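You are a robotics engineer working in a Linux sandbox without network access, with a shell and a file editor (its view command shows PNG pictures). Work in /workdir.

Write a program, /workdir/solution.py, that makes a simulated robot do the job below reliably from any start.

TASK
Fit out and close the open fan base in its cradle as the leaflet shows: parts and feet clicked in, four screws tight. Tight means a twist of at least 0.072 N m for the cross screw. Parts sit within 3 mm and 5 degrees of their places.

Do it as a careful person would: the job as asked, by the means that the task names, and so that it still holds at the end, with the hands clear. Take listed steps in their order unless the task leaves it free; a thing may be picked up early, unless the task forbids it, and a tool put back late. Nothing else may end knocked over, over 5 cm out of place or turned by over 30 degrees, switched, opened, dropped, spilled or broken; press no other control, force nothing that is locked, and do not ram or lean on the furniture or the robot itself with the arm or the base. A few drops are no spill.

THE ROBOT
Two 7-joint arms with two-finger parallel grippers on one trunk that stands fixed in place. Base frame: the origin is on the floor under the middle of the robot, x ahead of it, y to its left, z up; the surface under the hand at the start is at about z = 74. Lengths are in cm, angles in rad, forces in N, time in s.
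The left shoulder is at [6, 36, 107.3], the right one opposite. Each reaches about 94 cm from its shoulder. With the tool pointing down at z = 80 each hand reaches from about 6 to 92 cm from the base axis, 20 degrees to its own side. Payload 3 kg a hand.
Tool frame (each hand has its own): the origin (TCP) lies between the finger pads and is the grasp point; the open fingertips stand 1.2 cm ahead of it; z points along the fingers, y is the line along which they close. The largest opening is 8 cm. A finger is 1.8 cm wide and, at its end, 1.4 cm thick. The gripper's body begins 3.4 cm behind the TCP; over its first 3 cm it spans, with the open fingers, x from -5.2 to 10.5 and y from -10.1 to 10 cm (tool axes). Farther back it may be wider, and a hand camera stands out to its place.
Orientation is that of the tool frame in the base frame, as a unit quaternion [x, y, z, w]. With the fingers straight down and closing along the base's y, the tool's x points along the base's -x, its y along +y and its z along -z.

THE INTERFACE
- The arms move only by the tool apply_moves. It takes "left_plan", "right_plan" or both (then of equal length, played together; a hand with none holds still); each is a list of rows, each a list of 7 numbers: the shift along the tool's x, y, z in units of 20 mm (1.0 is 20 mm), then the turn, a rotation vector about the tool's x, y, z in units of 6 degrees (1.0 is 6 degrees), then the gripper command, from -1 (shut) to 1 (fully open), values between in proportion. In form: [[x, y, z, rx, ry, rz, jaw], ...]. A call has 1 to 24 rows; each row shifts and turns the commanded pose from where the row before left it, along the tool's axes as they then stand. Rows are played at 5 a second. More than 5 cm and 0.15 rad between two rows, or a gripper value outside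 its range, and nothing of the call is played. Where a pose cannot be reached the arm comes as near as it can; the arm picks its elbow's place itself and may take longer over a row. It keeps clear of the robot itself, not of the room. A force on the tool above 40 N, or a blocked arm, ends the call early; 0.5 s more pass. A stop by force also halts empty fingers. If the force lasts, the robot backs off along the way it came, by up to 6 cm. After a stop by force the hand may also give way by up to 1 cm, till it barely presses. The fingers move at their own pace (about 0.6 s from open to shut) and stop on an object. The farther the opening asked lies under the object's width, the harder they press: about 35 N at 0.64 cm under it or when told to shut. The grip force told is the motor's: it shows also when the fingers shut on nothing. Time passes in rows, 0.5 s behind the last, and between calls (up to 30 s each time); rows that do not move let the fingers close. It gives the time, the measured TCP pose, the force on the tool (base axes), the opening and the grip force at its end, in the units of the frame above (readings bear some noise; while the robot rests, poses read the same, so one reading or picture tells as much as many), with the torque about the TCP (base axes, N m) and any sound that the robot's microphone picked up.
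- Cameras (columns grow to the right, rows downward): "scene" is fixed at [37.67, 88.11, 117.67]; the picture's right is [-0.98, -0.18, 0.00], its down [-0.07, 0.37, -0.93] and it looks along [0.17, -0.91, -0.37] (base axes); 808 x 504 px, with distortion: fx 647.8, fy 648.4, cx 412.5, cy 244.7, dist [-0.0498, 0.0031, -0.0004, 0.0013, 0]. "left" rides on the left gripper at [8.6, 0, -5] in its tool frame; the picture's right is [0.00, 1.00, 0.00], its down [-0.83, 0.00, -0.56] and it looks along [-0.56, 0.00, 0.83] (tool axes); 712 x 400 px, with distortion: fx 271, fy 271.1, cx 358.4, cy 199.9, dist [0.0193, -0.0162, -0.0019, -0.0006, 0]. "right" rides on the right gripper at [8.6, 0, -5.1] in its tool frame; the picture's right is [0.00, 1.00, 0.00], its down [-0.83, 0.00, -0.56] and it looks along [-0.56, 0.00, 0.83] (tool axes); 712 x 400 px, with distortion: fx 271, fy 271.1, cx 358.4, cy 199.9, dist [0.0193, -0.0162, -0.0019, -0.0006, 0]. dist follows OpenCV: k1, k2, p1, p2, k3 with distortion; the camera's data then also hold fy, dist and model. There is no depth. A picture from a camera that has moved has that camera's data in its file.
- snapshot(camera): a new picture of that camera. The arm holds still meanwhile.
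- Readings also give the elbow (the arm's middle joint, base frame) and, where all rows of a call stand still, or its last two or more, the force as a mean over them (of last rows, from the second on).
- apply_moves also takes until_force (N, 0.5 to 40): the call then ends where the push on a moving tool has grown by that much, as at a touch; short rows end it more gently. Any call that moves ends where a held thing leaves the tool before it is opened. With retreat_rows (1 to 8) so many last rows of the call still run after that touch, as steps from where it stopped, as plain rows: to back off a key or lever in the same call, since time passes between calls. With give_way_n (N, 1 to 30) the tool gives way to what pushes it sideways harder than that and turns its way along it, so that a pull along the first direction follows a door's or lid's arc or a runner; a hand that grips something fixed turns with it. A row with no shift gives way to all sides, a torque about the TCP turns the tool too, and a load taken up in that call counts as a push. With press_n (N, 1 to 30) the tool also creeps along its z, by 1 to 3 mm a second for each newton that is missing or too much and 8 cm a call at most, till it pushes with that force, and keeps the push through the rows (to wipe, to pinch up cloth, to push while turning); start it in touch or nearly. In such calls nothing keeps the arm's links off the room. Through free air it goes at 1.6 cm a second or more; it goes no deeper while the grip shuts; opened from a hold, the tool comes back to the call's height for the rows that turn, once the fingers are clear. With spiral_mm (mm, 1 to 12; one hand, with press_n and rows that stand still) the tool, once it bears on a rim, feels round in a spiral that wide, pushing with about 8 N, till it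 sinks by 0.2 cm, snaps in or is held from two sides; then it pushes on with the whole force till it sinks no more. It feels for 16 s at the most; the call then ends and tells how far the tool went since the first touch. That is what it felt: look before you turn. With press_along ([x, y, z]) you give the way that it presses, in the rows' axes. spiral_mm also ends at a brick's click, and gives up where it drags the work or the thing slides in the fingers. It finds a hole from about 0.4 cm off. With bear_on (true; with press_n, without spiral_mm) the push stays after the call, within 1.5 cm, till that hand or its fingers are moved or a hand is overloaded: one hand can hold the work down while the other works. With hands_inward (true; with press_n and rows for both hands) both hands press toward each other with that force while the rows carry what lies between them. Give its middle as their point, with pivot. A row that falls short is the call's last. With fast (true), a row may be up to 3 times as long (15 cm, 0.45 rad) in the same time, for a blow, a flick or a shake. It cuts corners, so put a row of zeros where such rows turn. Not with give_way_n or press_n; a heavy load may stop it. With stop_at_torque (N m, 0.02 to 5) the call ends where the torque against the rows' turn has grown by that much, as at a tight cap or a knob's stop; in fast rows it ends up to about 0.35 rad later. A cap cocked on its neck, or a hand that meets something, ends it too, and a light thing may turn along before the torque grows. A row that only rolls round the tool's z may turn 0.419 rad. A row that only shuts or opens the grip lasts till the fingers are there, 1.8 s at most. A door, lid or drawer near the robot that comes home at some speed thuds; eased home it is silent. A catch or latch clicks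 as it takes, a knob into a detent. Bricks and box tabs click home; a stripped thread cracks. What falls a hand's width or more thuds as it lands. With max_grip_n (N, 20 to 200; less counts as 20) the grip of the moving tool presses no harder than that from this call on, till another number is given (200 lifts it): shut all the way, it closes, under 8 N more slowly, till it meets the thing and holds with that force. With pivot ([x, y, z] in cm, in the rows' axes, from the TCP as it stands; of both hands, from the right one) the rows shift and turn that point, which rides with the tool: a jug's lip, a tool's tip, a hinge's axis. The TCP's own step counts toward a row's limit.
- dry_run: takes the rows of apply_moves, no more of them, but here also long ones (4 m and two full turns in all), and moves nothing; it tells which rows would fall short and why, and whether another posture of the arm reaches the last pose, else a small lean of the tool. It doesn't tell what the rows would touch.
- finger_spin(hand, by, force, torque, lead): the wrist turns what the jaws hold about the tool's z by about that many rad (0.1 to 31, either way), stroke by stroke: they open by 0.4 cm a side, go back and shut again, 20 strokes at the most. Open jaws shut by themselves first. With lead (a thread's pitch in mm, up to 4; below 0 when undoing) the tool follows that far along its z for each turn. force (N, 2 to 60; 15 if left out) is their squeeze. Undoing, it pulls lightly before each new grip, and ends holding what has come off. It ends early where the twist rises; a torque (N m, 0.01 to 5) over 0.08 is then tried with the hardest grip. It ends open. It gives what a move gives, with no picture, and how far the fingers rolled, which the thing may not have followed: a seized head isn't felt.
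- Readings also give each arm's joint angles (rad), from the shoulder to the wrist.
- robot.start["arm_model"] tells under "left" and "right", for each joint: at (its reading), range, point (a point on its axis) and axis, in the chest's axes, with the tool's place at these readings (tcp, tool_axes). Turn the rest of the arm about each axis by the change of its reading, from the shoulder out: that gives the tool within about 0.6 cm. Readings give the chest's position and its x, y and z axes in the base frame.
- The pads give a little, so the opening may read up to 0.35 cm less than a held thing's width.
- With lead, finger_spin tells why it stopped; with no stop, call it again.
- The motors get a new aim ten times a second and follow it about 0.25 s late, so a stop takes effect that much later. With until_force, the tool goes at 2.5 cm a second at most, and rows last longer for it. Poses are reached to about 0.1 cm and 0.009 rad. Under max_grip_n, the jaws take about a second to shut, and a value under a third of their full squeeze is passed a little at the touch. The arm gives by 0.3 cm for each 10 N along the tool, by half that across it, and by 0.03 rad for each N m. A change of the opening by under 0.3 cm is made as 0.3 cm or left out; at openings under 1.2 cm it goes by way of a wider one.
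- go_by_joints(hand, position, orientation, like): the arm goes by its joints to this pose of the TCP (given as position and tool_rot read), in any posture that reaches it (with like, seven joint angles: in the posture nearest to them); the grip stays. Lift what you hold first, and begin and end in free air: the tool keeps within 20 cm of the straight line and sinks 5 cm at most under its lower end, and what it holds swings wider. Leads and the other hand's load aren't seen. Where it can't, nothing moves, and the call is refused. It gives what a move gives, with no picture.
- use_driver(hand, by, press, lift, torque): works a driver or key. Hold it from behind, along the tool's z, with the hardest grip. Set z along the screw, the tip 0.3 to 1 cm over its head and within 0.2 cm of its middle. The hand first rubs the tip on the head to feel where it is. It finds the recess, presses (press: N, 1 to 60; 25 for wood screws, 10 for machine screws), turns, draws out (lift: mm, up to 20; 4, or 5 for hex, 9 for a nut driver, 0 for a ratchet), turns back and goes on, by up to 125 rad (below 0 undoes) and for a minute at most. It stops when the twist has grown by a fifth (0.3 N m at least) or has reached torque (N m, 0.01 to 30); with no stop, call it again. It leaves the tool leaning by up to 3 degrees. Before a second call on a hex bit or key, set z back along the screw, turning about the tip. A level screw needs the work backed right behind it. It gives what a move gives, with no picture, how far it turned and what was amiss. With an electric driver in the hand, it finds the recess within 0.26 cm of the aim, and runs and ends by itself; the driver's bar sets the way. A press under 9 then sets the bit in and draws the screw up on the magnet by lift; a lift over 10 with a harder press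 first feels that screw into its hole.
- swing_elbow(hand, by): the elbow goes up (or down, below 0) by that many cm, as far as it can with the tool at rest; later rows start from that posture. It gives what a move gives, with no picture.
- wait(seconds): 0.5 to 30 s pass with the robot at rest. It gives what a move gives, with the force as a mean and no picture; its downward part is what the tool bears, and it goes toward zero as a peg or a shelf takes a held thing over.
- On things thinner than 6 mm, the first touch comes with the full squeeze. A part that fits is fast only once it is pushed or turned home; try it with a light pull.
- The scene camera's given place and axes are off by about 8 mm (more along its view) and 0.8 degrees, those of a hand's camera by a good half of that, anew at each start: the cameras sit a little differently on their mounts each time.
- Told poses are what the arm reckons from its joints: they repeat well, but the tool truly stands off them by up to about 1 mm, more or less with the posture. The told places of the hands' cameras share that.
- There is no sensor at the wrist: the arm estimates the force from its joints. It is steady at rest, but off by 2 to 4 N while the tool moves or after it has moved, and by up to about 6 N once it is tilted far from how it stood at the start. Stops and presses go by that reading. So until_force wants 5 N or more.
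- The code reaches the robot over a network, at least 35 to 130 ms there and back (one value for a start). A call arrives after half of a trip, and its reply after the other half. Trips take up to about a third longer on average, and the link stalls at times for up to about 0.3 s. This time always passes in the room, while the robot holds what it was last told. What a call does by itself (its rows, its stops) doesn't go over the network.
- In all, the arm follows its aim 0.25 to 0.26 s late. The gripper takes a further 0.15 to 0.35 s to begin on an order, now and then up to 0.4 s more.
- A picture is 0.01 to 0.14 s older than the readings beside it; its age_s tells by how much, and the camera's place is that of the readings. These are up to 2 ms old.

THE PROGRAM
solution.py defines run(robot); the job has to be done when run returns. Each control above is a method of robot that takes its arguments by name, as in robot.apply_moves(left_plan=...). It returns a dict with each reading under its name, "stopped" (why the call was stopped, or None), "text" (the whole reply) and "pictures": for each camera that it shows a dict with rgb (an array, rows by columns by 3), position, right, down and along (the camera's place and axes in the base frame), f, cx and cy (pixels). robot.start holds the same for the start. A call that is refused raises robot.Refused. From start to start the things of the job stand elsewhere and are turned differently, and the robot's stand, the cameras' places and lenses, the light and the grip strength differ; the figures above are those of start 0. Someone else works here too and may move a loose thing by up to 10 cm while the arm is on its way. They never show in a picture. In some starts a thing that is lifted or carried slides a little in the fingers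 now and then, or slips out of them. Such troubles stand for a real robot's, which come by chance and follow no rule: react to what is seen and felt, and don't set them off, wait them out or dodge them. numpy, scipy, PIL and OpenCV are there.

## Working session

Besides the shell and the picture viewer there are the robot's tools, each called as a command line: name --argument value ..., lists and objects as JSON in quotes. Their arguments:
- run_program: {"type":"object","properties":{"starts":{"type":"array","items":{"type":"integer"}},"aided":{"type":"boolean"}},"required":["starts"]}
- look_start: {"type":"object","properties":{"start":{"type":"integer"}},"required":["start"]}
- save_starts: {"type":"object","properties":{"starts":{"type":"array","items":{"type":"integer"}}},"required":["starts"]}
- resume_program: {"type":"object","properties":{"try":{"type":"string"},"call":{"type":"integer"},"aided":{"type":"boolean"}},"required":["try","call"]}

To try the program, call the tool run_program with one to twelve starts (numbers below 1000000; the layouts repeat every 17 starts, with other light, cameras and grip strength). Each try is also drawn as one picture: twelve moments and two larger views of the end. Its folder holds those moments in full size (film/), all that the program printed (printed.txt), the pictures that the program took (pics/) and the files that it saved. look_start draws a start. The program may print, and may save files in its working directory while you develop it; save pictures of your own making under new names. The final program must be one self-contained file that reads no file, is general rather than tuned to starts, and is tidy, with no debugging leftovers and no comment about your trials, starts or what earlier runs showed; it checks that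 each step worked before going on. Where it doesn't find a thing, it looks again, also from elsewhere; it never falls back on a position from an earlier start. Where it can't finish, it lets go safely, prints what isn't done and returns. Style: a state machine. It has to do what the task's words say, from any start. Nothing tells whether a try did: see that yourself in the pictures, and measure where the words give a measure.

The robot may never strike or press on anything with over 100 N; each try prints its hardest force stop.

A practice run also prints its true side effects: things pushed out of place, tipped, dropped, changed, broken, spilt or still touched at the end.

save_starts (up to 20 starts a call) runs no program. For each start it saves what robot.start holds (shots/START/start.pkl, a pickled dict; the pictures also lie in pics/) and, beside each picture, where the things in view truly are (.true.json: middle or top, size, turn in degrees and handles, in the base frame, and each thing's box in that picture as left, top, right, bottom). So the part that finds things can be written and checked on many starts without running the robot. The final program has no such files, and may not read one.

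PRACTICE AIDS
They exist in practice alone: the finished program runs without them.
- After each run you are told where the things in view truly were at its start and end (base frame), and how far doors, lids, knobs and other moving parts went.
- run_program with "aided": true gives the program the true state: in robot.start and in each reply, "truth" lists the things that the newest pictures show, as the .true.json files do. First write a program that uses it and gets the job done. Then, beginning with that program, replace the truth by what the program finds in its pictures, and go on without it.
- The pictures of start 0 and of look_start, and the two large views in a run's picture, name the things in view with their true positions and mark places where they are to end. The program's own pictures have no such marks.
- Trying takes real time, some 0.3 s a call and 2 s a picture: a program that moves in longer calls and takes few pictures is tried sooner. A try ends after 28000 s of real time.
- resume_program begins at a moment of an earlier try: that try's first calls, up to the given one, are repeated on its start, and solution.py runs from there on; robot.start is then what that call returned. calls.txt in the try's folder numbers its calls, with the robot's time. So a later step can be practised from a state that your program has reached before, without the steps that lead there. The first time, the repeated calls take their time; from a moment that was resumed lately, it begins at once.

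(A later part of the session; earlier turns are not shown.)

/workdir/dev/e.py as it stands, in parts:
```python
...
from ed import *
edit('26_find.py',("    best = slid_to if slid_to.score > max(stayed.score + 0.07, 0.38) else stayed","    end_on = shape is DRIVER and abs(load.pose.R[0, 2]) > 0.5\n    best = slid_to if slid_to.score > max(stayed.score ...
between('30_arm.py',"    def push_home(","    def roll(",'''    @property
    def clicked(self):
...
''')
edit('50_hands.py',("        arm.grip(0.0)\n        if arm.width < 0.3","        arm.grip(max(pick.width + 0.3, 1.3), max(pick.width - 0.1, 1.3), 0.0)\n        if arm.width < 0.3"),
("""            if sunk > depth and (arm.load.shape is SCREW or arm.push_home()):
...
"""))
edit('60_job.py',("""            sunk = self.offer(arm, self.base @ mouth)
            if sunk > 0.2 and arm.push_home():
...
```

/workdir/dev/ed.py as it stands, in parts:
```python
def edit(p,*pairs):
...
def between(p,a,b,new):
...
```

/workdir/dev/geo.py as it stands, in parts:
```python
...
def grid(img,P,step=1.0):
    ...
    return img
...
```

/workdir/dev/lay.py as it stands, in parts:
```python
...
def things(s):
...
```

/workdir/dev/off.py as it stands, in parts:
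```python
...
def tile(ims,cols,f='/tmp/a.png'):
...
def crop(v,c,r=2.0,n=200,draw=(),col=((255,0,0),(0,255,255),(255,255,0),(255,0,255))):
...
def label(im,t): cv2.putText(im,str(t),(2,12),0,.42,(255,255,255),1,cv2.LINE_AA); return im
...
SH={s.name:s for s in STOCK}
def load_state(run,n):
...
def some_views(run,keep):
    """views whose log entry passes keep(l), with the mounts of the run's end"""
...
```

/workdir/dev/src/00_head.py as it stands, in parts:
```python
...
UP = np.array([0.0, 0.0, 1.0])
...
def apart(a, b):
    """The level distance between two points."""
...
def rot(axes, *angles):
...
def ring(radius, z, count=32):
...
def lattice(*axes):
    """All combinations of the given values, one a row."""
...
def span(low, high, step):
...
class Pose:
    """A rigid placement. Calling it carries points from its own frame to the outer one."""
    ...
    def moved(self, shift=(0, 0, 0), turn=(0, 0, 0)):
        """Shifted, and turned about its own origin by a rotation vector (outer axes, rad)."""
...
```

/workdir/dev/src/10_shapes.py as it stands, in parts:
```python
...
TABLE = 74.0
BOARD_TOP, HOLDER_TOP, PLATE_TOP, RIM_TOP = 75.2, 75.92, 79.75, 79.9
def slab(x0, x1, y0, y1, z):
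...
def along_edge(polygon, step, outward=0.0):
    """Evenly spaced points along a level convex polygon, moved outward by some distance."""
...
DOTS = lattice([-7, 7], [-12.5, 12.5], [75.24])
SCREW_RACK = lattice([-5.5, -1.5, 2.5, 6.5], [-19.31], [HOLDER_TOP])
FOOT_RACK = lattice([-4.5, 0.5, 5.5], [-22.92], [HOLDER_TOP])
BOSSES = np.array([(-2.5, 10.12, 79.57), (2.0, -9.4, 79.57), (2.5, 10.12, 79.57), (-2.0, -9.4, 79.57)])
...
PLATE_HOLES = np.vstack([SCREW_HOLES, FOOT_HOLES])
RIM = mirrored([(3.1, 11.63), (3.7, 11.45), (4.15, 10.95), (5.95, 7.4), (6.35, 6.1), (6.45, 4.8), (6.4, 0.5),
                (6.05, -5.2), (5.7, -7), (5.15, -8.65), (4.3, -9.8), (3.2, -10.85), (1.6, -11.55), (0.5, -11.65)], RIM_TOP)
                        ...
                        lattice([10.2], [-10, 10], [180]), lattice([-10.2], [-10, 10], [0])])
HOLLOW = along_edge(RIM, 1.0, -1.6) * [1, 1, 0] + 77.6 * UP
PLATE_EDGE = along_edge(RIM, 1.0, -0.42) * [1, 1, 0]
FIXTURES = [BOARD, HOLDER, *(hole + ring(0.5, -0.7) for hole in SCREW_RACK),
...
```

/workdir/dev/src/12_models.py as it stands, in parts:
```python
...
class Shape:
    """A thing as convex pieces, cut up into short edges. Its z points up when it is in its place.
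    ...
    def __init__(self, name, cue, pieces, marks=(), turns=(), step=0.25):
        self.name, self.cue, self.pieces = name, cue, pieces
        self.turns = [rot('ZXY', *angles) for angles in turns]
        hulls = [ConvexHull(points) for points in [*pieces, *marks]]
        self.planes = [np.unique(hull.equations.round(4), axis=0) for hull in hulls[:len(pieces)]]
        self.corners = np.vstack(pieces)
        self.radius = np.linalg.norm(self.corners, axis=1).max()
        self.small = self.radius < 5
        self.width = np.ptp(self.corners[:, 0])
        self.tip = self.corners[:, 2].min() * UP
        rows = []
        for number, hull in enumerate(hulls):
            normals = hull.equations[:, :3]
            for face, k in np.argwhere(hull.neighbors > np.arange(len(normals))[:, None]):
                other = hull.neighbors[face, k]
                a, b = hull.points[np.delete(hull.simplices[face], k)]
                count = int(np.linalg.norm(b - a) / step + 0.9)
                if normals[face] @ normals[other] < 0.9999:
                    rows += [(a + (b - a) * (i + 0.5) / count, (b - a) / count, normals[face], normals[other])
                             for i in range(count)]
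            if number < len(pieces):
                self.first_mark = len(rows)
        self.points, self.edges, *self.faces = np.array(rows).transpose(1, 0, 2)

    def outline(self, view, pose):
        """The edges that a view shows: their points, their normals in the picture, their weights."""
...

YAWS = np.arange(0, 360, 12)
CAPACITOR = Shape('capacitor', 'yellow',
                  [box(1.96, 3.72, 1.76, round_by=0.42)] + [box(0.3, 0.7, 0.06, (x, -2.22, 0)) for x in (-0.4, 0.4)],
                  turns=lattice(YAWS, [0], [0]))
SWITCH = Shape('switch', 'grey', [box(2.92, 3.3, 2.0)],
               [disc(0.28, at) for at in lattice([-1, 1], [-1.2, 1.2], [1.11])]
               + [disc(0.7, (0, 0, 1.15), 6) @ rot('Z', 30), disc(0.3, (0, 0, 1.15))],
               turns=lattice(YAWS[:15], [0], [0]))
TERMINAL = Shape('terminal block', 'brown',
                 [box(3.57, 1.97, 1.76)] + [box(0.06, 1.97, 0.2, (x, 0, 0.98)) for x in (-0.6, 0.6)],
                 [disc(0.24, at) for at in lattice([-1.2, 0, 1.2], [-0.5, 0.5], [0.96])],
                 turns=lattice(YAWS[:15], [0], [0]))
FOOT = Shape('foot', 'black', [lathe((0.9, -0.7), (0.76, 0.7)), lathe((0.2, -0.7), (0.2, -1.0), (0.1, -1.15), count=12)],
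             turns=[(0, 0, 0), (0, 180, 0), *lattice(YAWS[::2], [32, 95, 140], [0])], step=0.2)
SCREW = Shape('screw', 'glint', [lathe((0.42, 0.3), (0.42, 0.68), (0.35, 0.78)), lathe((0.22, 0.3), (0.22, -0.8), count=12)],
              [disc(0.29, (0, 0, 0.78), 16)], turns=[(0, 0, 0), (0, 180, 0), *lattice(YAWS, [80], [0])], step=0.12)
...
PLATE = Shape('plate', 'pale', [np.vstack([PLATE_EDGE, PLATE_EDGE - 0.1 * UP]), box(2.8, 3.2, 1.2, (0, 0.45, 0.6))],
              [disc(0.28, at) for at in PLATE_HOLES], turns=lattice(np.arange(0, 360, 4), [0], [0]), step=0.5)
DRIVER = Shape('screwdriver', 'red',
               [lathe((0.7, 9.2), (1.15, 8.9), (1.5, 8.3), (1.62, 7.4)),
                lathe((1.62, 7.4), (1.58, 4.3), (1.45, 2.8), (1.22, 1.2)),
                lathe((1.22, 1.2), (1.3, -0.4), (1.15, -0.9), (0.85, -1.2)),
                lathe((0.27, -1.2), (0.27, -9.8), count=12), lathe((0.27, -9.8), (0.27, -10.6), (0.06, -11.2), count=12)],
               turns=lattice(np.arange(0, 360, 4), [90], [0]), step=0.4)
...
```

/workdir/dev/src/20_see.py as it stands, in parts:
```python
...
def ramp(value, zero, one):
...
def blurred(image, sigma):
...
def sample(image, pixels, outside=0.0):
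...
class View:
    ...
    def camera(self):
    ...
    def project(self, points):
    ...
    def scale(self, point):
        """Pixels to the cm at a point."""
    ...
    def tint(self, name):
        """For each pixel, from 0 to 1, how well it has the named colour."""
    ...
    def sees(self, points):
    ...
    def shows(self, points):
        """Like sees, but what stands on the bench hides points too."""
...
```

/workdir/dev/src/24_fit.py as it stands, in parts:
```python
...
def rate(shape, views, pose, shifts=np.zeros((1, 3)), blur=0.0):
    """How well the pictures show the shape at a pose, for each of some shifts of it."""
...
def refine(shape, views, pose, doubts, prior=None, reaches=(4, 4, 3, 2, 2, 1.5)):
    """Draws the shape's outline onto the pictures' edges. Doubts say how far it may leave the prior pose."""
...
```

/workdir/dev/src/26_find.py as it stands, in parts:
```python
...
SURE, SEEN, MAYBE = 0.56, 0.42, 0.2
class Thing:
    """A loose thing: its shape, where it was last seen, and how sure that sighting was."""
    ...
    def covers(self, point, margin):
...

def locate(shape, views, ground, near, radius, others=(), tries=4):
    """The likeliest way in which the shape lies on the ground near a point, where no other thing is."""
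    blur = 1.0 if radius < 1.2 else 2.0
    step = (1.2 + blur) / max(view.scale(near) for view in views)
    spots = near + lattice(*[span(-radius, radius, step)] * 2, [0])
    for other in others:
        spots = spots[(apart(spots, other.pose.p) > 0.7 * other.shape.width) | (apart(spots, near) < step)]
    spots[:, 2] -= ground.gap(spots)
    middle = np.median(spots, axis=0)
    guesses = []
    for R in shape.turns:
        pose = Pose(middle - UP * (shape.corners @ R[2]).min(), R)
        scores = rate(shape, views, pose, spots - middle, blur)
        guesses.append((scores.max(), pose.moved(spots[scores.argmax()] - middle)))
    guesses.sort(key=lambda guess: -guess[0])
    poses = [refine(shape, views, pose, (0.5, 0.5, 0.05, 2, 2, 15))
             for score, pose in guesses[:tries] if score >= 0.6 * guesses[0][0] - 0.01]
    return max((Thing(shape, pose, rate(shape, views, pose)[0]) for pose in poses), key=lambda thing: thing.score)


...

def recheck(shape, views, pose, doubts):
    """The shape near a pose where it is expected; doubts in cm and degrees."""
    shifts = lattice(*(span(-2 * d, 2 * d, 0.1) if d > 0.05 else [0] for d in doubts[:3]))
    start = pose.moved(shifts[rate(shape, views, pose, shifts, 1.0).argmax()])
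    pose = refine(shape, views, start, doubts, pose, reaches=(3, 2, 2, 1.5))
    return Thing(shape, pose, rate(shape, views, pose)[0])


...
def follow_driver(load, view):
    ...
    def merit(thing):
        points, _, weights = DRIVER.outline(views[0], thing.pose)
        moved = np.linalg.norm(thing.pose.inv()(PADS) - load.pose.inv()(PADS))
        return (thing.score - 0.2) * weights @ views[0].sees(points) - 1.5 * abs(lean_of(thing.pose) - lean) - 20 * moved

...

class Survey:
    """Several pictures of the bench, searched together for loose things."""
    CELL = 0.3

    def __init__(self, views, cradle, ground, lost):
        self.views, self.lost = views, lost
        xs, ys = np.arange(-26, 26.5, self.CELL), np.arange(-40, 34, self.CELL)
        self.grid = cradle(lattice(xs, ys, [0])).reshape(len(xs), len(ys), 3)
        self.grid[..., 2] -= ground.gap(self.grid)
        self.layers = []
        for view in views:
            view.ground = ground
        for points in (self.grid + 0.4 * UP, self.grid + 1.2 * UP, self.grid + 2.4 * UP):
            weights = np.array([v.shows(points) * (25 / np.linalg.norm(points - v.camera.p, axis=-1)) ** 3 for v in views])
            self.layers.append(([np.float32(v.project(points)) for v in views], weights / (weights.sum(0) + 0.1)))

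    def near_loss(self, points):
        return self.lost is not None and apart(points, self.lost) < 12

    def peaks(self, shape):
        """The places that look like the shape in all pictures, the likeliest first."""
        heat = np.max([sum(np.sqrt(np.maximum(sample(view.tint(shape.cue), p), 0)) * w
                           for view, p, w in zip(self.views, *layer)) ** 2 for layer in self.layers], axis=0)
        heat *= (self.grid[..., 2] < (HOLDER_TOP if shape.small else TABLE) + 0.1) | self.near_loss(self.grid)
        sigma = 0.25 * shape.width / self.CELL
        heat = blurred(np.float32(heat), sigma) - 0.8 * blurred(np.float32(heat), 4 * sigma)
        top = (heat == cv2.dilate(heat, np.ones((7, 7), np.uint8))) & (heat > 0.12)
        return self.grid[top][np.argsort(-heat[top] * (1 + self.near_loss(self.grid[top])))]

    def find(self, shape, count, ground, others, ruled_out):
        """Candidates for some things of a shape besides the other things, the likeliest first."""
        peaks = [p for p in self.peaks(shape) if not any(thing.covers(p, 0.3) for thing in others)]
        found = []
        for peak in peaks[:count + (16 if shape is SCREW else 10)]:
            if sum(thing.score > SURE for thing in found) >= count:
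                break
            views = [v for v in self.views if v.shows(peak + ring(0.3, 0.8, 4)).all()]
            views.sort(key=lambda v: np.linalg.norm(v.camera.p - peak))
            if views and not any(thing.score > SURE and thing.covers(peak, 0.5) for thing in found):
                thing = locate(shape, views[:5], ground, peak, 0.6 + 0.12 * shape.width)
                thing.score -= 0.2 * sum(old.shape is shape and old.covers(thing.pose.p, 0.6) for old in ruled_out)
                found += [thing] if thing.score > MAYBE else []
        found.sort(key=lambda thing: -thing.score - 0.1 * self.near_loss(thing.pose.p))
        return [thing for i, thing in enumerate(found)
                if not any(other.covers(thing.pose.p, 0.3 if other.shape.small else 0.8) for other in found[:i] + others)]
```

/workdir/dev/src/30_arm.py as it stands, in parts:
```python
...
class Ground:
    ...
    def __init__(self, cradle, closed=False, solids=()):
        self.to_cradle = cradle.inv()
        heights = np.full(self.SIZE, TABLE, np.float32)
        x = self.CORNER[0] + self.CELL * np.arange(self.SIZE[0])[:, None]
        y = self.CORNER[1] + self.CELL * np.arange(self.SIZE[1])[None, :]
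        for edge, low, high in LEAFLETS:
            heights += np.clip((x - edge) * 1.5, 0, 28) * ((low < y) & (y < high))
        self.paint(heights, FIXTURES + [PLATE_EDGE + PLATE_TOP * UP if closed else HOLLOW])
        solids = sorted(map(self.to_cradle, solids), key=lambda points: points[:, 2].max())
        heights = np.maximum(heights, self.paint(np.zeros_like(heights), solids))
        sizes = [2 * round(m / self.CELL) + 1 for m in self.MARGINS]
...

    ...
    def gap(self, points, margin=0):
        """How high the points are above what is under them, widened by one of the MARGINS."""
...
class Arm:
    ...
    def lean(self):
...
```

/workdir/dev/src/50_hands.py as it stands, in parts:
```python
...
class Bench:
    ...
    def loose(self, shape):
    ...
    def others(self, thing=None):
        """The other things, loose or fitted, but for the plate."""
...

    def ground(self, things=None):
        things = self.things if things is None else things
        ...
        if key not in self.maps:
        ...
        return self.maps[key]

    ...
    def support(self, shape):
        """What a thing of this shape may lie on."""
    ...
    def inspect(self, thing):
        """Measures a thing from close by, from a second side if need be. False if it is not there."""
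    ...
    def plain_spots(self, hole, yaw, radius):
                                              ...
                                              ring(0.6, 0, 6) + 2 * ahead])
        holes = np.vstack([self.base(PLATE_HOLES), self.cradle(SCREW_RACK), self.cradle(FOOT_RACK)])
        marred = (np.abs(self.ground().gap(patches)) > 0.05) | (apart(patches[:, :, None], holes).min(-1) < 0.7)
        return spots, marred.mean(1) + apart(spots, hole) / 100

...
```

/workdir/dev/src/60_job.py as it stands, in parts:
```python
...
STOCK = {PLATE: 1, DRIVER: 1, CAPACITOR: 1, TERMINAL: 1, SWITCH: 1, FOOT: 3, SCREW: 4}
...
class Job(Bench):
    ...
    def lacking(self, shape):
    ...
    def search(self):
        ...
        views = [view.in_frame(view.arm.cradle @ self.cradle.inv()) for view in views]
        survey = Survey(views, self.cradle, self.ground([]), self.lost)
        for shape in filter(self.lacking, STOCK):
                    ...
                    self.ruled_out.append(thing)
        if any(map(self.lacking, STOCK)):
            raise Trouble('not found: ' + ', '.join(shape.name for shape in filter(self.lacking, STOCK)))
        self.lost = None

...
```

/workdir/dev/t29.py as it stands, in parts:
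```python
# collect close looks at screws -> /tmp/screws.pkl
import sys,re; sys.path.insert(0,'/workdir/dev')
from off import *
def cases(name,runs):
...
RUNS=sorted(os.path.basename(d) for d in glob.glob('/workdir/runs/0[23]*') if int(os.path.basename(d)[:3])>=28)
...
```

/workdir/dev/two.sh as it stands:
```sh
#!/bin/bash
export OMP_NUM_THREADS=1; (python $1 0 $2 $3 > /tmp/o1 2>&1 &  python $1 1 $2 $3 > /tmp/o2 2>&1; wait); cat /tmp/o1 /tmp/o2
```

```bash
cd /workdir/dev; cat > /tmp/e1.py <<'EOF'
import sys; sys.path.insert(0,'/workdir/dev'); from ed import *
between('26_find.py','def locate(','def recheck(','''def judge(shape, views, pose):
    """The shape at a pose, scored by its outline and, if it is small, by its colour."""
    inside = pose(0.6 * shape.points[::3])
    shown = [view.shows(inside) for view in views]
    colour = sum(sample(v.tint(shape.colour), v.project(inside)) @ s for v, s in zip(views, shown)) / (np.sum(shown) + 1)
    return Thing(shape, pose, rate(shape, views, pose)[0] * (1 - 0.4 * shape.small * ramp(colour, 0.45, 0.15)))


def locate(shape, views, ground, near, radius, turns, others=(), tries=4):
    """The likeliest way in which the shape lies near a point, where no other thing is. With ANY_TURN it may lean."""
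    leaning = turns is ANY_TURN
    blur = 1.0 if radius < 1.2 else 2.0
    step = (1.2 + blur + 2 * leaning) / max(view.scale(near) for view in views)
    spots = near + lattice(*[span(-radius, radius, step)] * 2, [0])
    for other in others:
        spots = spots[(apart(spots, other.pose.p) > 0.7 * other.shape.width) | (apart(spots, near) < step)]
    spots[:, 2] -= ground.gap(spots)
    middle = np.median(spots, axis=0)
    if leaning:
        spots = np.vstack([spots * [1, 1, 0] + z * UP for z in span(max(spots[:, 2].min() - 2, TABLE), middle[2] + 0.3, step)])
    guesses = []
    for R in turns:
        pose = Pose(middle - UP * (shape.corners @ R[2]).min(), R)
        scores = rate(shape, views, pose, spots - middle, blur + leaning)
        guesses.append((scores.max(), pose.moved(spots[scores.argmax()] - middle)))
    guesses.sort(key=lambda guess: -guess[0])
    doubts = (0.5, 0.5, 0.5, 15, 15, 15) if leaning else (0.5, 0.5, 0.05, 2, 2, 15)
    found = [judge(shape, views, refine(shape, views, pose, doubts))
             for score, pose in guesses[:tries] if score >= 0.6 * guesses[0][0] - 0.01]
    return max(found, key=lambda thing: thing.score)


def identify(shape, views, ground, near, others):
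    """locate for close pictures, with an ever wider search while there is doubt."""
    found = []
    for radius in (0.7 + 0.1 * shape.width, 3.0):
        found.append(locate(shape, views, ground, near, radius, shape.turns, others, tries=8))
        if found[-1].score > SEEN + 0.05:
            break
    return max(found, key=lambda thing: thing.score)


''')
edit('26_find.py',('peak, 0.6 + 0.12 * shape.width)','peak, 0.6 + 0.12 * shape.width, shape.turns)'))
edit('12_models.py',("""        self.turns = [rot""","""        self.colour = {'glint': 'grey', 'black': 'grey'}.get(cue, cue)
        self.turns = [rot"""),
("""YAWS = np.arange(0, 360, 12)
""","""YAWS = np.arange(0, 360, 12)
ON_A_SIDE = [rot('ZXY', yaw, *side) for yaw in YAWS for side in ((90, 0), (0, 90), (180, 0))]
ANY_TURN = [rot('ZXZ', yaw, tilt, spin) for tilt in range(9, 180, 18) for spin in range(0, 180, 18)
            for yaw in span(0, 360, 18 / np.sin(np.radians(tilt)))[1:]]
"""))
EOF
python /tmp/e1.py
cat > t34.py <<'EOF'
# parts in close looks: upright vs other faces vs any turn
from t29 import *
for name in ('capacitor','switch','terminal block'):
  sh=SH[name]
  for run,C in list(cases(name,RUNS))[int(sys.argv[1])::2]:
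    if not C: continue
    V=some_views(run,lambda l:any(l['n'] in c[0] for c in C))
    for ns,s,ok,P in C:
        vs=[V[n] for n in ns]; J=load_state(run,max(n for n in (int(os.path.basename(f)[5:-4]) for f in glob.glob(f'/workdir/runs/{run}/state*.pkl')) if n<=ns[0]))
        g=J.support(sh)
        for v in vs: v.ground=g
        t=time.time(); a=identify(sh,vs,g,P.p,[]); t1=time.time(); b=locate(sh,vs,g,a.pose.p,1.2,ON_A_SIDE,[],8); t2=time.time()
        print(run,ns[0],name[:4],ok,'%.2f'%s,'up %.2f (%.2f) side %.2f'%(a.score,rate(sh,vs,a.pose)[0],b.score),b.pose.R[2].round(),a.pose.p.round(1),'%.1f %.1f'%(t1-t,t2-t1),flush=True)
EOF
ulimit -v 3000000; timeout 550 ./two.sh t34.py | sort -k3,3 -s | awk '{$1=substr($1,2,2) substr($1,10); print}' | cut -c1-90
```

```text
282 56 capa True 0.91 up 0.91 (0.91) side 0.91 [ 0. 0. -1.] [64.6 16.8 74.9] 0.4 0.7
282 77 capa True 0.87 up 0.87 (0.87) side 0.87 [ 0. -0. -1.] [43. 8.9 74.8] 0.4 0.7
286 51 capa True 0.89 up 0.89 (0.89) side 0.89 [ 0. -0. -1.] [50.4 8.8 74.9] 0.4 0.7
288 33 capa True 0.87 up 0.87 (0.87) side 0.87 [ 0. -0. -1.] [45.4 19.4 74.8] 0.4 0.6
288 54 capa True 0.87 up 0.87 (0.87) side 0.87 [-0. 0. -1.] [45.3 19.4 74.9] 0.4 0.7
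3022 51 capa True 0.90 up 0.90 (0.90) side 0.90 [ 0. -0. -1.] [61.8 16.5 74.8] 0.4 0.7
3022 89 capa True 0.90 up 0.90 (0.90) side 0.90 [ 0. 0. -1.] [61.5 12.5 74.8] 0.4 0.7
3022 95 capa True 0.89 up 0.89 (0.89) side 0.89 [ 0. -0. -1.] [61.5 12.6 74.9] 0.4 0.7
3027 45 capa True 0.91 up 0.92 (0.92) side 0.91 [ 0. -0. -1.] [64.4 23.3 74.9] 0.4 0.8
3027 81 capa True 0.91 up 0.91 (0.91) side 0.92 [ 0. -0. -1.] [59.6 21.1 74.9] 0.4 0.7
3027 87 capa True 0.93 up 0.93 (0.93) side 0.93 [ 0. -0. -1.] [59.6 21.1 74.9] 0.4 0.7
3030 57 capa True 0.92 up 0.92 (0.92) side 0.92 [-0. -0. -1.] [78.7 16. 74.9] 0.4 0.7
3033 51 capa True 0.88 up 0.88 (0.88) side 0.88 [ 0. -0. -1.] [51.6 24.7 74.9] 0.4 0.7
3138 125 capa True 0.91 up 0.91 (0.91) side 0.91 [-0. -0. -1.] [41.9 -8.5 74.8] 0.4 0.6
3143 91 capa True 0.88 up 0.88 (0.88) side 0.88 [ 0. -0. -1.] [ 45.3 -10.1 74.9] 0.4 0.7
3150 45 capa True 0.86 up 0.86 (0.86) side 0.85 [-0. -0. -1.] [51.6 24.7 74.9] 0.4 0.6
281 49 capa True 0.89 up 0.89 (0.89) side 0.89 [-0. -0. -1.] [67. 10.3 74.9] 0.4 0.7
281 86 capa True 0.93 up 0.93 (0.93) side 0.93 [-0. -0. -1.] [66.1 8.6 74.9] 0.4 0.7
281 92 capa True 0.93 up 0.93 (0.93) side 0.93 [-0. -0. -1.] [66.1 8.6 74.9] 0.5 0.7
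283 51 capa True 0.92 up 0.92 (0.92) side 0.92 [-0. -0. -1.] [49.3 23.5 74.9] 0.4 0.7
287 45 capa True 0.90 up 0.90 (0.90) side 0.90 [ 0. -0. -1.] [75.7 26.3 74.8] 0.4 0.8
3017 70 capa True 0.91 up 0.91 (0.91) side 0.91 [ 0. -0. -1.] [66.2 35. 74.9] 0.4 0.7
3017 107 capa True 0.87 up 0.87 (0.87) side 0.87 [-0. -0. -1.] [65.5 32.9 74.9] 0.4 0.7
3017 113 capa True 0.88 up 0.88 (0.88) side 0.88 [-0. 0. -1.] [65.5 32.9 74.8] 0.4 0.7
3024 71 capa False 0.07 up 0.04 (0.07) side 0.06 [-0. 0. -1.] [76.3 28.6 74.9] 1.2 0.7
3024 90 capa True 0.89 up 0.89 (0.89) side 0.89 [ 0. -0. -1.] [80.5 18.6 74.9] 0.4 0.6
3024 96 capa True 0.88 up 0.88 (0.88) side 0.88 [ 0. 0. -1.] [80.5 18.6 74.8] 0.4 0.6
3024 133 capa True 0.88 up 0.88 (0.88) side 0.88 [ 0. 0. -1.] [79.1 16.3 74.9] 0.4 0.6
3024 139 capa True 0.88 up 0.88 (0.88) side 0.88 [ 0. 0. -1.] [79.1 16.3 74.8] 0.4 0.6
3024 159 capa True 0.88 up 0.88 (0.88) side 0.88 [ 0. -0. -1.] [41. 18.9 74.9] 0.4 0.6
3029 51 capa True 0.91 up 0.91 (0.91) side 0.91 [-0. -0. -1.] [51.1 13.5 74.8] 0.4 0.6
3029 83 capa True 0.91 up 0.91 (0.91) side 0.91 [-0. -0. -1.] [48.6 12.8 74.9] 0.4 0.6
3029 89 capa True 0.92 up 0.92 (0.92) side 0.92 [-0. -0. -1.] [48.6 12.8 74.9] 0.4 0.7
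3029 125 capa True 0.87 up 0.87 (0.87) side 0.87 [-0. 0. -1.] [48.8 11.9 74.8] 0.4 0.6
3029 131 capa True 0.86 up 0.86 (0.86) side 0.86 [ 0. -0. -1.] [48.8 11.9 74.9] 0.4 0.6
3029 150 capa True 0.87 up 0.87 (0.87) side 0.87 [-0. -0. -1.] [41.1 11. 74.9] 0.4 0.6
3031 49 capa True 0.88 up 0.88 (0.88) side 0.88 [ 0. -0. -1.] [43.4 4.3 74.9] 0.4 0.6
3031 88 capa True 0.92 up 0.92 (0.92) side 0.92 [ 0. -0. -1.] [46.9 4.4 74.8] 0.4 0.7
3031 94 capa True 0.93 up 0.93 (0.93) side 0.93 [ 0. -0. -1.] [46.9 4.4 74.8] 0.4 0.7
3031 116 capa True 0.87 up 0.87 (0.87) side 0.87 [ 0. -0. -1.] [41. 4.2 74.9] 0.4 0.7
3134 63 capa True 0.90 up 0.90 (0.90) side 0.89 [-0. -0. -1.] [66.3 34.8 74.9] 0.4 0.7
3139 45 capa True 0.90 up 0.90 (0.90) side 0.90 [-0. -0. -1.] [61.9 16.3 74.9] 0.4 0.7
3145 69 capa True 0.90 up 0.90 (0.90) side 0.75 [-0. 0. -1.] [49.5 9.9 74.8] 0.4 0.7
3145 89 capa True 0.85 up 0.85 (0.85) side 0.85 [ 0. -0. -1.] [42.9 7.9 74.9] 0.4 0.7
282 105 swit True 0.78 up 0.78 (0.78) side 0.76 [-0. -0. -1.] [73.8 12.8 74.9] 0.4 0.6
286 81 swit True 0.78 up 0.78 (0.78) side 0.80 [-0. 0. -1.] [61.7 9.8 75. ] 0.3 0.5
288 87 swit True 0.75 up 0.75 (0.75) side 0.74 [-0. -0. -1.] [42.8 5.2 75. ] 0.3 0.5
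3022 125 swit True 0.74 up 0.74 (0.74) side 0.72 [ 0. -0. -1.] [78. 16.9 75. ] 0.4 0.6
3022 143 swit True 0.76 up 0.76 (0.76) side 0.78 [ 0. -0. -1.] [40.9 3.1 75. ] 0.4 0.6
3022 179 swit True 0.71 up 0.71 (0.71) side 0.68 [-0. -0. -1.] [47.6 -4.8 75. ] 0.4 0.7
3022 185 swit True 0.72 up 0.72 (0.72) side 0.68 [-0. -0. -1.] [47.6 -4.7 75. ] 0.5 0.7
3022 204 swit True 0.77 up 0.77 (0.77) side 0.76 [-0. 0. -1.] [ 38.2 -14.9 75. ] 0.5 0.7
3022 217 swit False 0.04 up 0.03 (0.04) side 0.05 [-0. 0. -1.] [ 39.5 -17.1 75. ] 1.8 0.7
3022 236 swit True 0.76 up 0.76 (0.76) side 0.76 [ 0. -0. -1.] [35.8 -7.6 75. ] 0.4 0.6
3022 242 swit True 0.75 up 0.75 (0.75) side 0.76 [-0. 0. -1.] [35.8 -7.6 75. ] 0.5 0.6
3027 117 swit True 0.65 up 0.65 (0.65) side 0.64 [ 0. -0. -1.] [77.9 18.8 75. ] 0.5 0.8
3030 87 swit True 0.82 up 0.82 (0.82) side 0.86 [ 0. -0. -1.] [52.5 28.3 75. ] 0.4 0.6
3033 83 swit True 0.73 up 0.73 (0.73) side 0.70 [-0. -0. -1.] [67.4 22.7 75. ] 0.4 0.6
3033 122 swit True 0.74 up 0.72 (0.72) side 0.69 [ 0. 0. -1.] [71.7 1.3 75.2] 0.5 0.7
3033 128 swit True 0.75 up 0.73 (0.73) side 0.69 [-0. 0. -1.] [71.6 1.2 75.1] 0.5 0.7
3033 148 swit True 0.79 up 0.79 (0.79) side 0.79 [-0. -0. -1.] [40.9 -2. 75. ] 0.5 0.8
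3138 155 swit True 0.78 up 0.78 (0.78) side 0.76 [-0. 0. -1.] [42.1 19.5 75. ] 0.3 0.5
3143 118 swit True 0.74 up 0.74 (0.74) side 0.75 [-0. 0. -1.] [47.3 19.5 75. ] 0.4 0.7
3150 76 swit True 0.76 up 0.76 (0.76) side 0.78 [ 0. -0. -1.] [67.5 22.6 75. ] 0.4 0.6
281 146 swit True 0.79 up 0.79 (0.79) side 0.77 [-0. -0. -1.] [49.8 14.6 75. ] 0.4 0.7
283 83 swit True 0.82 up 0.82 (0.82) side 0.87 [-0. -0. -1.] [43.5 14.4 75. ] 0.4 0.7
287 73 swit True 0.73 up 0.73 (0.73) side 0.74 [ 0. -0. -1.] [43.5 2.4 75. ] 0.3 0.7
3017 145 swit False 0.07 up 0.04 (0.07) side 0.07 [-1. 0. 0.] [40.9 7.5 75. ] 1.5 0.7
3017 164 swit True 0.78 up 0.78 (0.78) side 0.77 [ 0. -0. -1.] [39. 17. 75.] 0.3 0.5
3017 170 swit True 0.77 up 0.77 (0.77) side 0.76 [ 0. 0. -1.] [39. 17. 75.] 0.3 0.5
3017 210 swit False 0.23 up 0.23 (0.23) side 0.22 [ 0. 0. -1.] [56.5 21.2 78.5] 1.5 0.7
3017 216 swit False 0.21 up 0.21 (0.21) side 0.25 [ 0. 0. -1.] [61.5 21.1 78.6] 1.6 0.7
3017 263 swit False 0.17 up 0.17 (0.17) side 0.13 [-1. -0. -0.] [57. 1.5 78.6] 1.5 0.7
3017 269 swit False 0.17 up 0.17 (0.17) side 0.61 [-1. 0. 0.] [37.4 18.4 75. ] 1.6 0.7
3024 191 swit True 0.74 up 0.73 (0.73) side 0.74 [-0. -0. -1.] [43.5 2.4 75. ] 0.3 0.6
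3024 227 swit True 0.78 up 0.78 (0.78) side 0.78 [-0. -0. -1.] [47.1 1.8 75. ] 0.4 0.6
3024 233 swit True 0.77 up 0.77 (0.77) side 0.77 [-0. -0. -1.] [47.1 1.8 75. ] 0.4 0.7
3029 182 swit True 0.75 up 0.75 (0.75) side 0.72 [ 0. -0. -1.] [46.2 2.6 75. ] 0.3 0.6
3029 217 swit True 0.77 up 0.77 (0.77) side 0.75 [-0. 0. -1.] [41.1 8. 75. ] 0.5 0.7
3029 223 swit True 0.76 up 0.76 (0.76) side 0.74 [ 0. -0. -1.] [41.1 8. 75. ] 0.5 0.7
3031 148 swit True 0.79 up 0.79 (0.79) side 0.80 [ 0. -0. -1.] [71.1 22.3 75. ] 0.4 0.5
3031 184 swit False 0.17 up 0.17 (0.17) side 0.26 [-0. -0. -1.] [62.4 5.2 78.7] 1.5 0.6
3031 190 swit False 0.21 up 0.20 (0.20) side 0.23 [-0. -0. -1.] [61.1 -8.4 78.5] 1.6 0.8
3134 95 swit True 0.73 up 0.73 (0.73) side 0.73 [-0. 0. -1.] [40.9 10.5 75. ] 0.4 0.6
3139 83 swit True 0.73 up 0.73 (0.73) side 0.73 [ 0. -0. -1.] [78. 16.7 75. ] 0.4 0.7
3139 103 swit True 0.78 up 0.78 (0.78) side 0.78 [ 0. -0. -1.] [40.9 3.1 75. ] 0.4 0.7
3145 121 swit True 0.78 up 0.78 (0.78) side 0.80 [ 0. 0. -1.] [63.3 31.9 74.9] 0.5 0.7
3145 140 swit True 0.72 up 0.72 (0.72) side 0.74 [ 0. -0. -1.] [43.2 2. 74.9] 0.5 0.7
282 138 term True 0.78 up 0.78 (0.78) side 0.80 [-0. 0. -1.] [60.6 10.4 74.9] 0.4 0.7
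286 109 term True 0.78 up 0.78 (0.78) side 0.83 [-0. -0. -1.] [73.1 13.5 74.9] 0.4 0.7
286 143 term True 0.77 up 0.77 (0.77) side 0.83 [-0. -0. -1.] [73. 9.9 74.9] 0.4 0.8
286 149 term True 0.78 up 0.78 (0.78) side 0.84 [-0. -0. -1.] [73. 9.9 74.9] 0.4 0.8
288 119 term True 0.76 up 0.76 (0.76) side 0.81 [-0. -0. -1.] [81.1 22.1 75. ] 0.5 0.8
3022 272 term True 0.73 up 0.73 (0.73) side 0.82 [-0. 0. -1.] [58.9 9.3 74.9] 0.5 0.8
3022 312 term True 0.74 up 0.73 (0.73) side 0.83 [ 0. -0. -1.] [71.9 4.3 75. ] 0.5 0.8
3022 318 term True 0.74 up 0.74 (0.74) side 0.83 [-0. 0. -1.] [72. 4.3 74.9] 0.5 0.8
3022 337 term True 0.74 up 0.74 (0.74) side 0.76 [-0. -0. -1.] [41. 3.2 74.9] 0.5 0.9
3027 147 term True 0.72 up 0.72 (0.72) side 0.75 [ 0. -0. -1.] [82.1 27.3 75. ] 0.5 0.9
3027 184 term False 0.12 up 0.12 (0.12) side 0.30 [ 0. -0. -1.] [ 58.2 -11. 79.3] 2.1 1.0
3027 231 term False 0.19 up 0.15 (0.15) side 0.29 [-1. -0. 0.] [51.5 -2.8 79.4] 2.3 1.0
3027 237 term False 0.16 up 0.16 (0.16) side 0.39 [-0. -0. -1.] [65.6 -4.9 79.3] 2.4 1.0
3030 113 term True 0.78 up 0.78 (0.78) side 0.82 [ 0. -0. -1.] [43.8 -0.1 74.9] 0.5 0.7
3030 149 term False 0.18 up 0.17 (0.17) side 0.26 [ 0. 0. -1.] [52.4 -3.1 79.3] 1.6 0.8
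3030 155 term False 0.16 up 0.16 (0.16) side 0.30 [-0. 0. -1.] [64.6 14.1 76.1] 1.8 0.8
3030 242 term False 0.18 up 0.18 (0.18) side 0.34 [ 0. 0. -1.] [66.7 -1.7 76.1] 1.8 0.9
3033 178 term True 0.75 up 0.75 (0.75) side 0.79 [ 0. -0. -1.] [43.5 15.7 74.9] 0.5 0.8
3033 217 term True 0.75 up 0.75 (0.75) side 0.82 [ 0. 0. -1.] [44.1 11.4 75. ] 0.4 0.8
3033 223 term True 0.76 up 0.76 (0.76) side 0.82 [-0. 0. -1.] [44.1 11.4 75. ] 0.4 0.8
3138 187 term True 0.77 up 0.77 (0.77) side 0.81 [ 0. -0. -1.] [54.7 26.2 74.9] 0.4 0.7
3143 148 term True 0.73 up 0.73 (0.73) side 0.77 [ 0. -0. -1.] [65.6 15.1 75. ] 0.5 0.8
3143 170 term True 0.78 up 0.78 (0.78) side 0.83 [-0. 0. -1.] [43.1 -7.1 74.9] 0.4 0.7
3150 105 term True 0.74 up 0.74 (0.74) side 0.76 [ 0. -0. -1.] [43.5 15.7 74.9] 0.4 0.7
281 176 term True 0.75 up 0.75 (0.75) side 0.83 [ 0. 0. -1.] [44.1 6.4 74.9] 0.4 0.8
283 113 term True 0.79 up 0.79 (0.79) side 0.83 [-0. -0. -1.] [60.3 19.2 75. ] 0.4 0.7
287 100 term True 0.72 up 0.72 (0.72) side 0.80 [-0. 0. -1.] [63.8 24.6 74.9] 0.5 0.8
3024 263 term True 0.74 up 0.74 (0.74) side 0.82 [ 0. -0. -1.] [63.8 24.6 74.9] 0.4 0.8
3024 300 term False 0.24 up 0.26 (0.26) side 0.68 [-0. -0. -1.] [74. -3.6 75.1] 1.5 0.7
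3029 247 term True 0.78 up 0.78 (0.78) side 0.82 [-0. -0. -1.] [79.9 14.8 75. ] 0.4 0.6
3134 127 term True 0.71 up 0.71 (0.71) side 0.79 [-0. -0. -1.] [46.1 19.6 74.9] 0.5 0.8
3139 133 term True 0.71 up 0.71 (0.71) side 0.81 [ 0. -0. -1.] [58.9 9.2 75. ] 0.5 0.8
3145 199 term True 0.73 up 0.73 (0.73) side 0.80 [-0. -0. -1.] [51.2 30.4 74.8] 0.4 0.8
```

```bash
cd /workdir/dev; cat > /tmp/e2.py <<'EOF'
import sys; sys.path.insert(0,'/workdir/dev'); from ed import *
between('26_find.py','def identify(','def recheck(','''def evidence(thing, views):
    """How long a stretch of outline speaks for a sighting, in pixels."""
    outlines = [(view, *thing.shape.outline(view, thing.pose)) for view in views]
    return (thing.score - MAYBE) * sum(weights @ view.shows(points) for view, points, _, weights in outlines)


def identify(shape, views, ground, near, others):
    """locate for close pictures, with an ever wider search while there is doubt."""
    found = [locate(shape, views, ground, near, 0.7 + 0.1 * shape.width, shape.turns, others, tries=8)]
    wider = [(3.0, shape.turns, 0), (3.0, ON_A_SIDE, 0.05), (2.0, ANY_TURN, 0.12)]
    for radius, turns, handicap in wider if shape in PARTS else wider[:1]:
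        if found[-1].score < (0.62 if shape in PARTS else SEEN + 0.05):
            found.append(locate(shape, views, ground, near, radius, turns, others, tries=8 + len(turns) // 50))
            found[-1].score -= handicap
    best = max(found, key=lambda thing: thing.score)
    if shape in PARTS:
        twins = [judge(shape, views, best.pose @ Pose(R=rot('Y', angle))) for angle in (0, 180)]
        best.pose = max(twins, key=lambda twin: evidence(twin, views) * (1 + 0.02 * twin.pose.R[2, 2])).pose
    return best


''')
edit('26_find.py',("""        points, _, weights = DRIVER.outline(views[0], thing.pose)
""",""),("(thing.score - 0.2) * weights @ views[0].sees(points) -","evidence(thing, views) -"))
edit('12_models.py',("FOOT = Shape(","PARTS = CAPACITOR, SWITCH, TERMINAL\nFOOT = Shape("))
EOF
python /tmp/e2.py
cat > t35.py <<'EOF'
# tumbled parts
from t29 import *
ims=[]
for run,name,ns,p in [('030_start17','switch',(269,271,273),(37.3,18.6,75)),('030_start24','terminal block',(300,302,304),(74.1,-3.6,75)),('030_start27','terminal block',range(170,183),(62.2,-3.3,77.3)),('030_start31','switch',range(170,183),(69.8,.2,76))]:
    sh=SH[name]; V=some_views(run,lambda l:l['n'] in ns); J=load_state(run,max(n for n in (int(os.path.basename(f)[5:-4]) for f in glob.glob(f'/workdir/runs/{run}/state*.pkl')) if n<=ns[0])); g=J.support(sh)
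    A=list(V.values())
    for vs in (A[:3],A[3:]):
        if not vs: continue
        for v in vs: v.ground=g
        t=time.time(); a=identify(sh,vs,g,np.array(p)+[.7,-.7,0],[]); print(run,[v.n for v in vs],'%.2f'%a.score,a.pose.p,a.pose.R[2],'%.0fs'%(time.time()-t),flush=True)
        ims+=[label(crop(v,p,4,200,[v.project(sh.outline(v,a.pose)[0])]),v.n) for v in vs]
tile(ims,6)
EOF
ulimit -v 3000000; timeout 550 python t35.py
```

```text
030_start17 [269, 271, 273] 0.56 [37.75 18.69 75.4 ] [ 1.    0.03 -0.03] 21s
030_start24 [300, 302, 304] 0.63 [74.04 -3.62 75.17] [-0.   -0.02 -1.  ] 4s
030_start27 [172, 174, 176] 0.28 [63.4  -3.45 78.54] [ 0.25  0.02 -0.97] 29s
030_start27 [178, 180, 182] 0.33 [63.19 -3.39 78.34] [ 0.1   0.01 -1.  ] 47s
030_start31 [172, 174, 176] 0.55 [69.88  0.18 75.95] [0.93 0.37 0.  ] 13s
030_start31 [178, 180, 182] 0.54 [69.84  0.18 75.92] [0.92 0.38 0.  ] 20s
```

View /tmp/a.png

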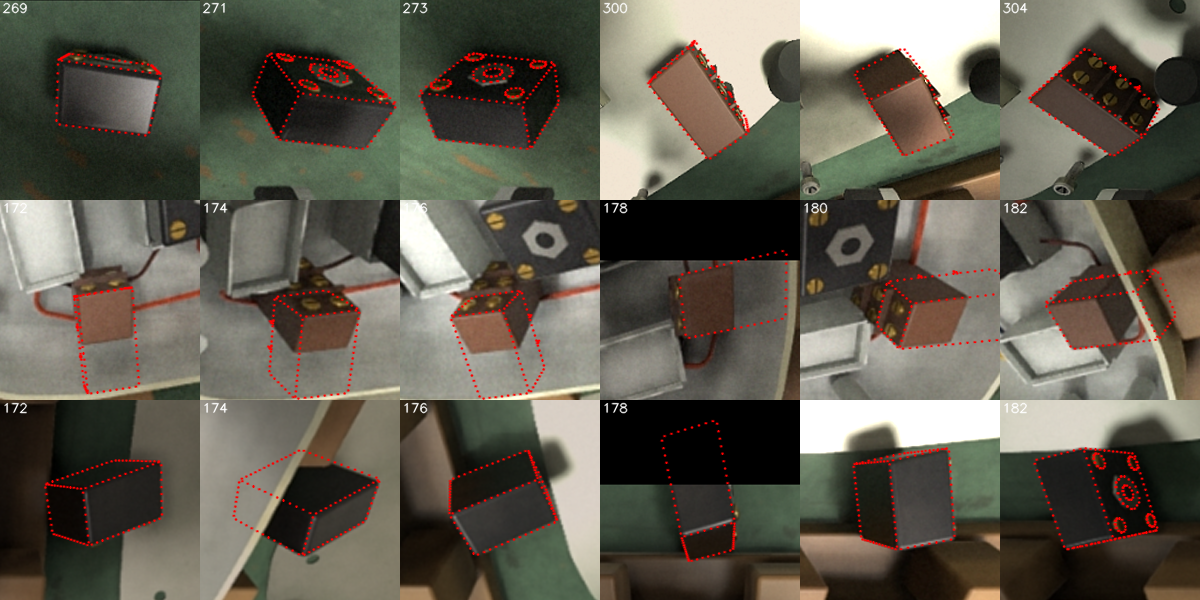

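```bash
cd /workdir/dev; cat > /tmp/e3.py <<'EOF'
import sys; sys.path.insert(0,'/workdir/dev'); from ed import *
between('26_find.py','    if shape in PARTS:\n        twins','def recheck(','''    if shape in PARTS and len(found) > 1:
        size = np.ptp(shape.corners, axis=0)
        poses = [best.pose @ Pose(R=R) for R in Rotation.create_group('O').as_matrix() if np.allclose(abs(R) @ size, size, 0.15)]
        twins = [judge(shape, views, refine(shape, views, pose, (0.2, 0.2, 0.2, 3, 3, 3))) for pose in poses]
        best.pose = max(twins, key=lambda twin: evidence(twin, views) * (1 + 0.05 * twin.pose.R[2, 2])).pose
    return best


''')
edit('26_find.py',('''with an ever wider search while there is doubt."""''','''with an ever wider search while there is doubt.

    A part that has tumbled has much the same outline on several faces; its marks tell which is up.
    """'''))
edit('10_shapes.py',("HOLLOW = along_edge(RIM, 1.0, -1.6) * [1, 1, 0] + 77.6 * UP\n",
"""HOLLOW = [along_edge(RIM, 1.0, -0.5) - 2.3 * UP, along_edge(RIM, 1.0, -1.6) - 4.2 * UP, *(boss + ring(0.6, 0) for boss in BOSSES),
          slab(-1.6, 1.6, 3.1, 8.1, 77.6), slab(-2.1, 2.1, -2.7, 1.9, 77.6), slab(-2.4, 2.4, -7.5, -4.3, 77.6)]
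"""))
edit('30_arm.py',("FIXTURES + [PLATE_EDGE + PLATE_TOP * UP if closed else HOLLOW]","FIXTURES + ([PLATE_EDGE + PLATE_TOP * UP] if closed else HOLLOW)"))
between('26_find.py','class Survey:',None,'''class Survey:
    """Several pictures of the bench, searched together for loose things up to some height."""
    CELL = 0.3

    def __init__(self, views, cradle, ground, lost, ceiling):
        self.views, self.lost, self.ceiling = views, lost, ceiling
        xs, ys = np.arange(-26, 25.3, self.CELL), np.arange(-40, 34, self.CELL)
        self.grid = cradle(lattice(xs, ys, [0])).reshape(len(xs), len(ys), 3)
        self.grid[..., 2] -= ground.gap(self.grid)
        self.layers = []
        for view in views:
            view.ground = ground
        for points in (self.grid + 0.4 * UP, self.grid + 1.2 * UP, self.grid + 2.4 * UP):
            weights = np.array([v.shows(points) * (25 / np.linalg.norm(points - v.camera.p, axis=-1)) ** 3 for v in views])
            self.layers.append(([np.float32(v.project(points)) for v in views], weights / (weights.sum(0) + 0.1)))

    def near_loss(self, points):
        return self.lost is not None and apart(points, self.lost) < 12

    def peaks(self, shape):
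        """The places that look like the shape in all pictures, the likeliest first."""
        heat = np.max([sum(np.sqrt(np.maximum(sample(view.tint(shape.cue), p), 0)) * w
                           for view, p, w in zip(self.views, *layer)) ** 2 for layer in self.layers], axis=0)
        heat *= (self.grid[..., 2] < (self.ceiling if shape.small else TABLE) + 0.1) | self.near_loss(self.grid)
        sigma = 0.25 * shape.width / self.CELL
        heat = blurred(np.float32(heat), sigma) - 0.8 * blurred(np.float32(heat), 4 * sigma)
        top = (heat == cv2.dilate(heat, np.ones((7, 7), np.uint8))) & (heat > 0.12)
        return self.grid[top][np.argsort(-heat[top] * (1 + self.near_loss(self.grid[top])))]

    def find(self, shape, count, ground, others, decoys):
        """Candidates for some things of a shape besides the other things, the likeliest first.

        Decoys are places known to look like the shape.
        """
        def suspicion(point):
            return sum(apart(point, decoy) < 0.5 + shape.width / 3 for decoy in decoys)
        peaks = [p for p in self.peaks(shape) if not any(thing.covers(p, 0.3) for thing in others)]
        order = np.argsort([rank + 8 * suspicion(peak) for rank, peak in enumerate(peaks)])
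        found = []
        for rank in order[:count + (16 if shape is SCREW else 10)]:
            if sum(thing.score > SURE for thing in found) >= count:
                break
            views = [v for v in self.views if v.shows(peaks[rank] + ring(0.3, 0.8, 4)).all()]
            views.sort(key=lambda v: np.linalg.norm(v.camera.p - peaks[rank]))
            if views and not any(thing.score > SURE and thing.covers(peaks[rank], 0.5) for thing in found):
                thing = locate(shape, views[:5], ground, peaks[rank], 0.6 + 0.12 * shape.width, shape.turns)
                if shape in PARTS:
                    thing.score = max(thing.score, SEEN - rank / 40)
                thing.score -= 0.08 * suspicion(thing.pose.p)
                found += [thing] if thing.score > MAYBE else []
        found.sort(key=lambda thing: -thing.score - 0.1 * self.near_loss(thing.pose.p))
        return [thing for i, thing in enumerate(found)
                if not any(other.covers(thing.pose.p, 0.3 if other.shape.small else 0.8) for other in found[:i] + others)]
''')
between('60_job.py',"        survey = Survey(views","        if any(map(self.lacking, STOCK)):\n            raise",'''        survey = Survey(views, self.cradle, self.ground([]), self.lost, HOLDER_TOP if self.tours == 1 else RIM_TOP)
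        for shape in filter(self.lacking, STOCK):
            decoys = 2 * [thing.pose.p for thing in self.ruled_out if thing.shape is shape]
            decoys += list(self.round_marks()) if shape is SCREW else []
            found = survey.find(shape, self.lacking(shape), self.support(shape), self.others(), decoys)
            for thing in found[:self.lacking(shape) + 5]:
                if self.lacking(shape) and not any(other.covers(thing.pose.p, 0.3) for other in self.others()):
                    self.ruled_out.append(thing)
                    if (thing.score > SURE and self.lost is None) or self.inspect(thing):
                        self.things.append(self.ruled_out.pop())
''')
edit('50_hands.py',("""    def ground(self, things=None):""","""    def round_marks(self):
        return np.vstack([self.base(PLATE_HOLES), self.cradle(np.vstack([DOTS, SCREW_RACK, FOOT_RACK])),
                          *(plate.pose(PLATE_HOLES) for plate in self.loose(PLATE))])

    def ground(self, things=None):"""),
("""        holes = np.vstack([self.base(PLATE_HOLES), self.cradle(SCREW_RACK), self.cradle(FOOT_RACK)])
        marred = (np.abs(self.ground().gap(patches)) > 0.05) | (apart(patches[:, :, None], holes).min(-1) < 0.7)""",
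"""        marred = (np.abs(self.ground().gap(patches)) > 0.05) | (apart(patches[:, :, None], self.round_marks()).min(-1) < 0.7)"""))
EOF
python /tmp/e3.py; ulimit -v 3000000; timeout 550 python t35.py
```

```text
030_start17 [269, 271, 273] 0.56 [37.75 18.68 75.39] [-1.   -0.03 -0.04] 27s
030_start24 [300, 302, 304] 0.63 [74.04 -3.6  75.11] [0.01 1.   0.  ] 5s
030_start27 [172, 174, 176] 0.16 [65.53 -3.3  79.3 ] [-0.02 -0.03  1.  ] 56s
030_start27 [178, 180, 182] 0.26 [62.25 -3.35 77.27] [-1.   -0.01  0.01] 88s
030_start31 [172, 174, 176] 0.55 [69.88  0.18 75.95] [-0.93 -0.37  0.  ] 14s
030_start31 [178, 180, 182] 0.54 [69.84  0.18 75.91] [-0.92 -0.39  0.  ] 22s
```

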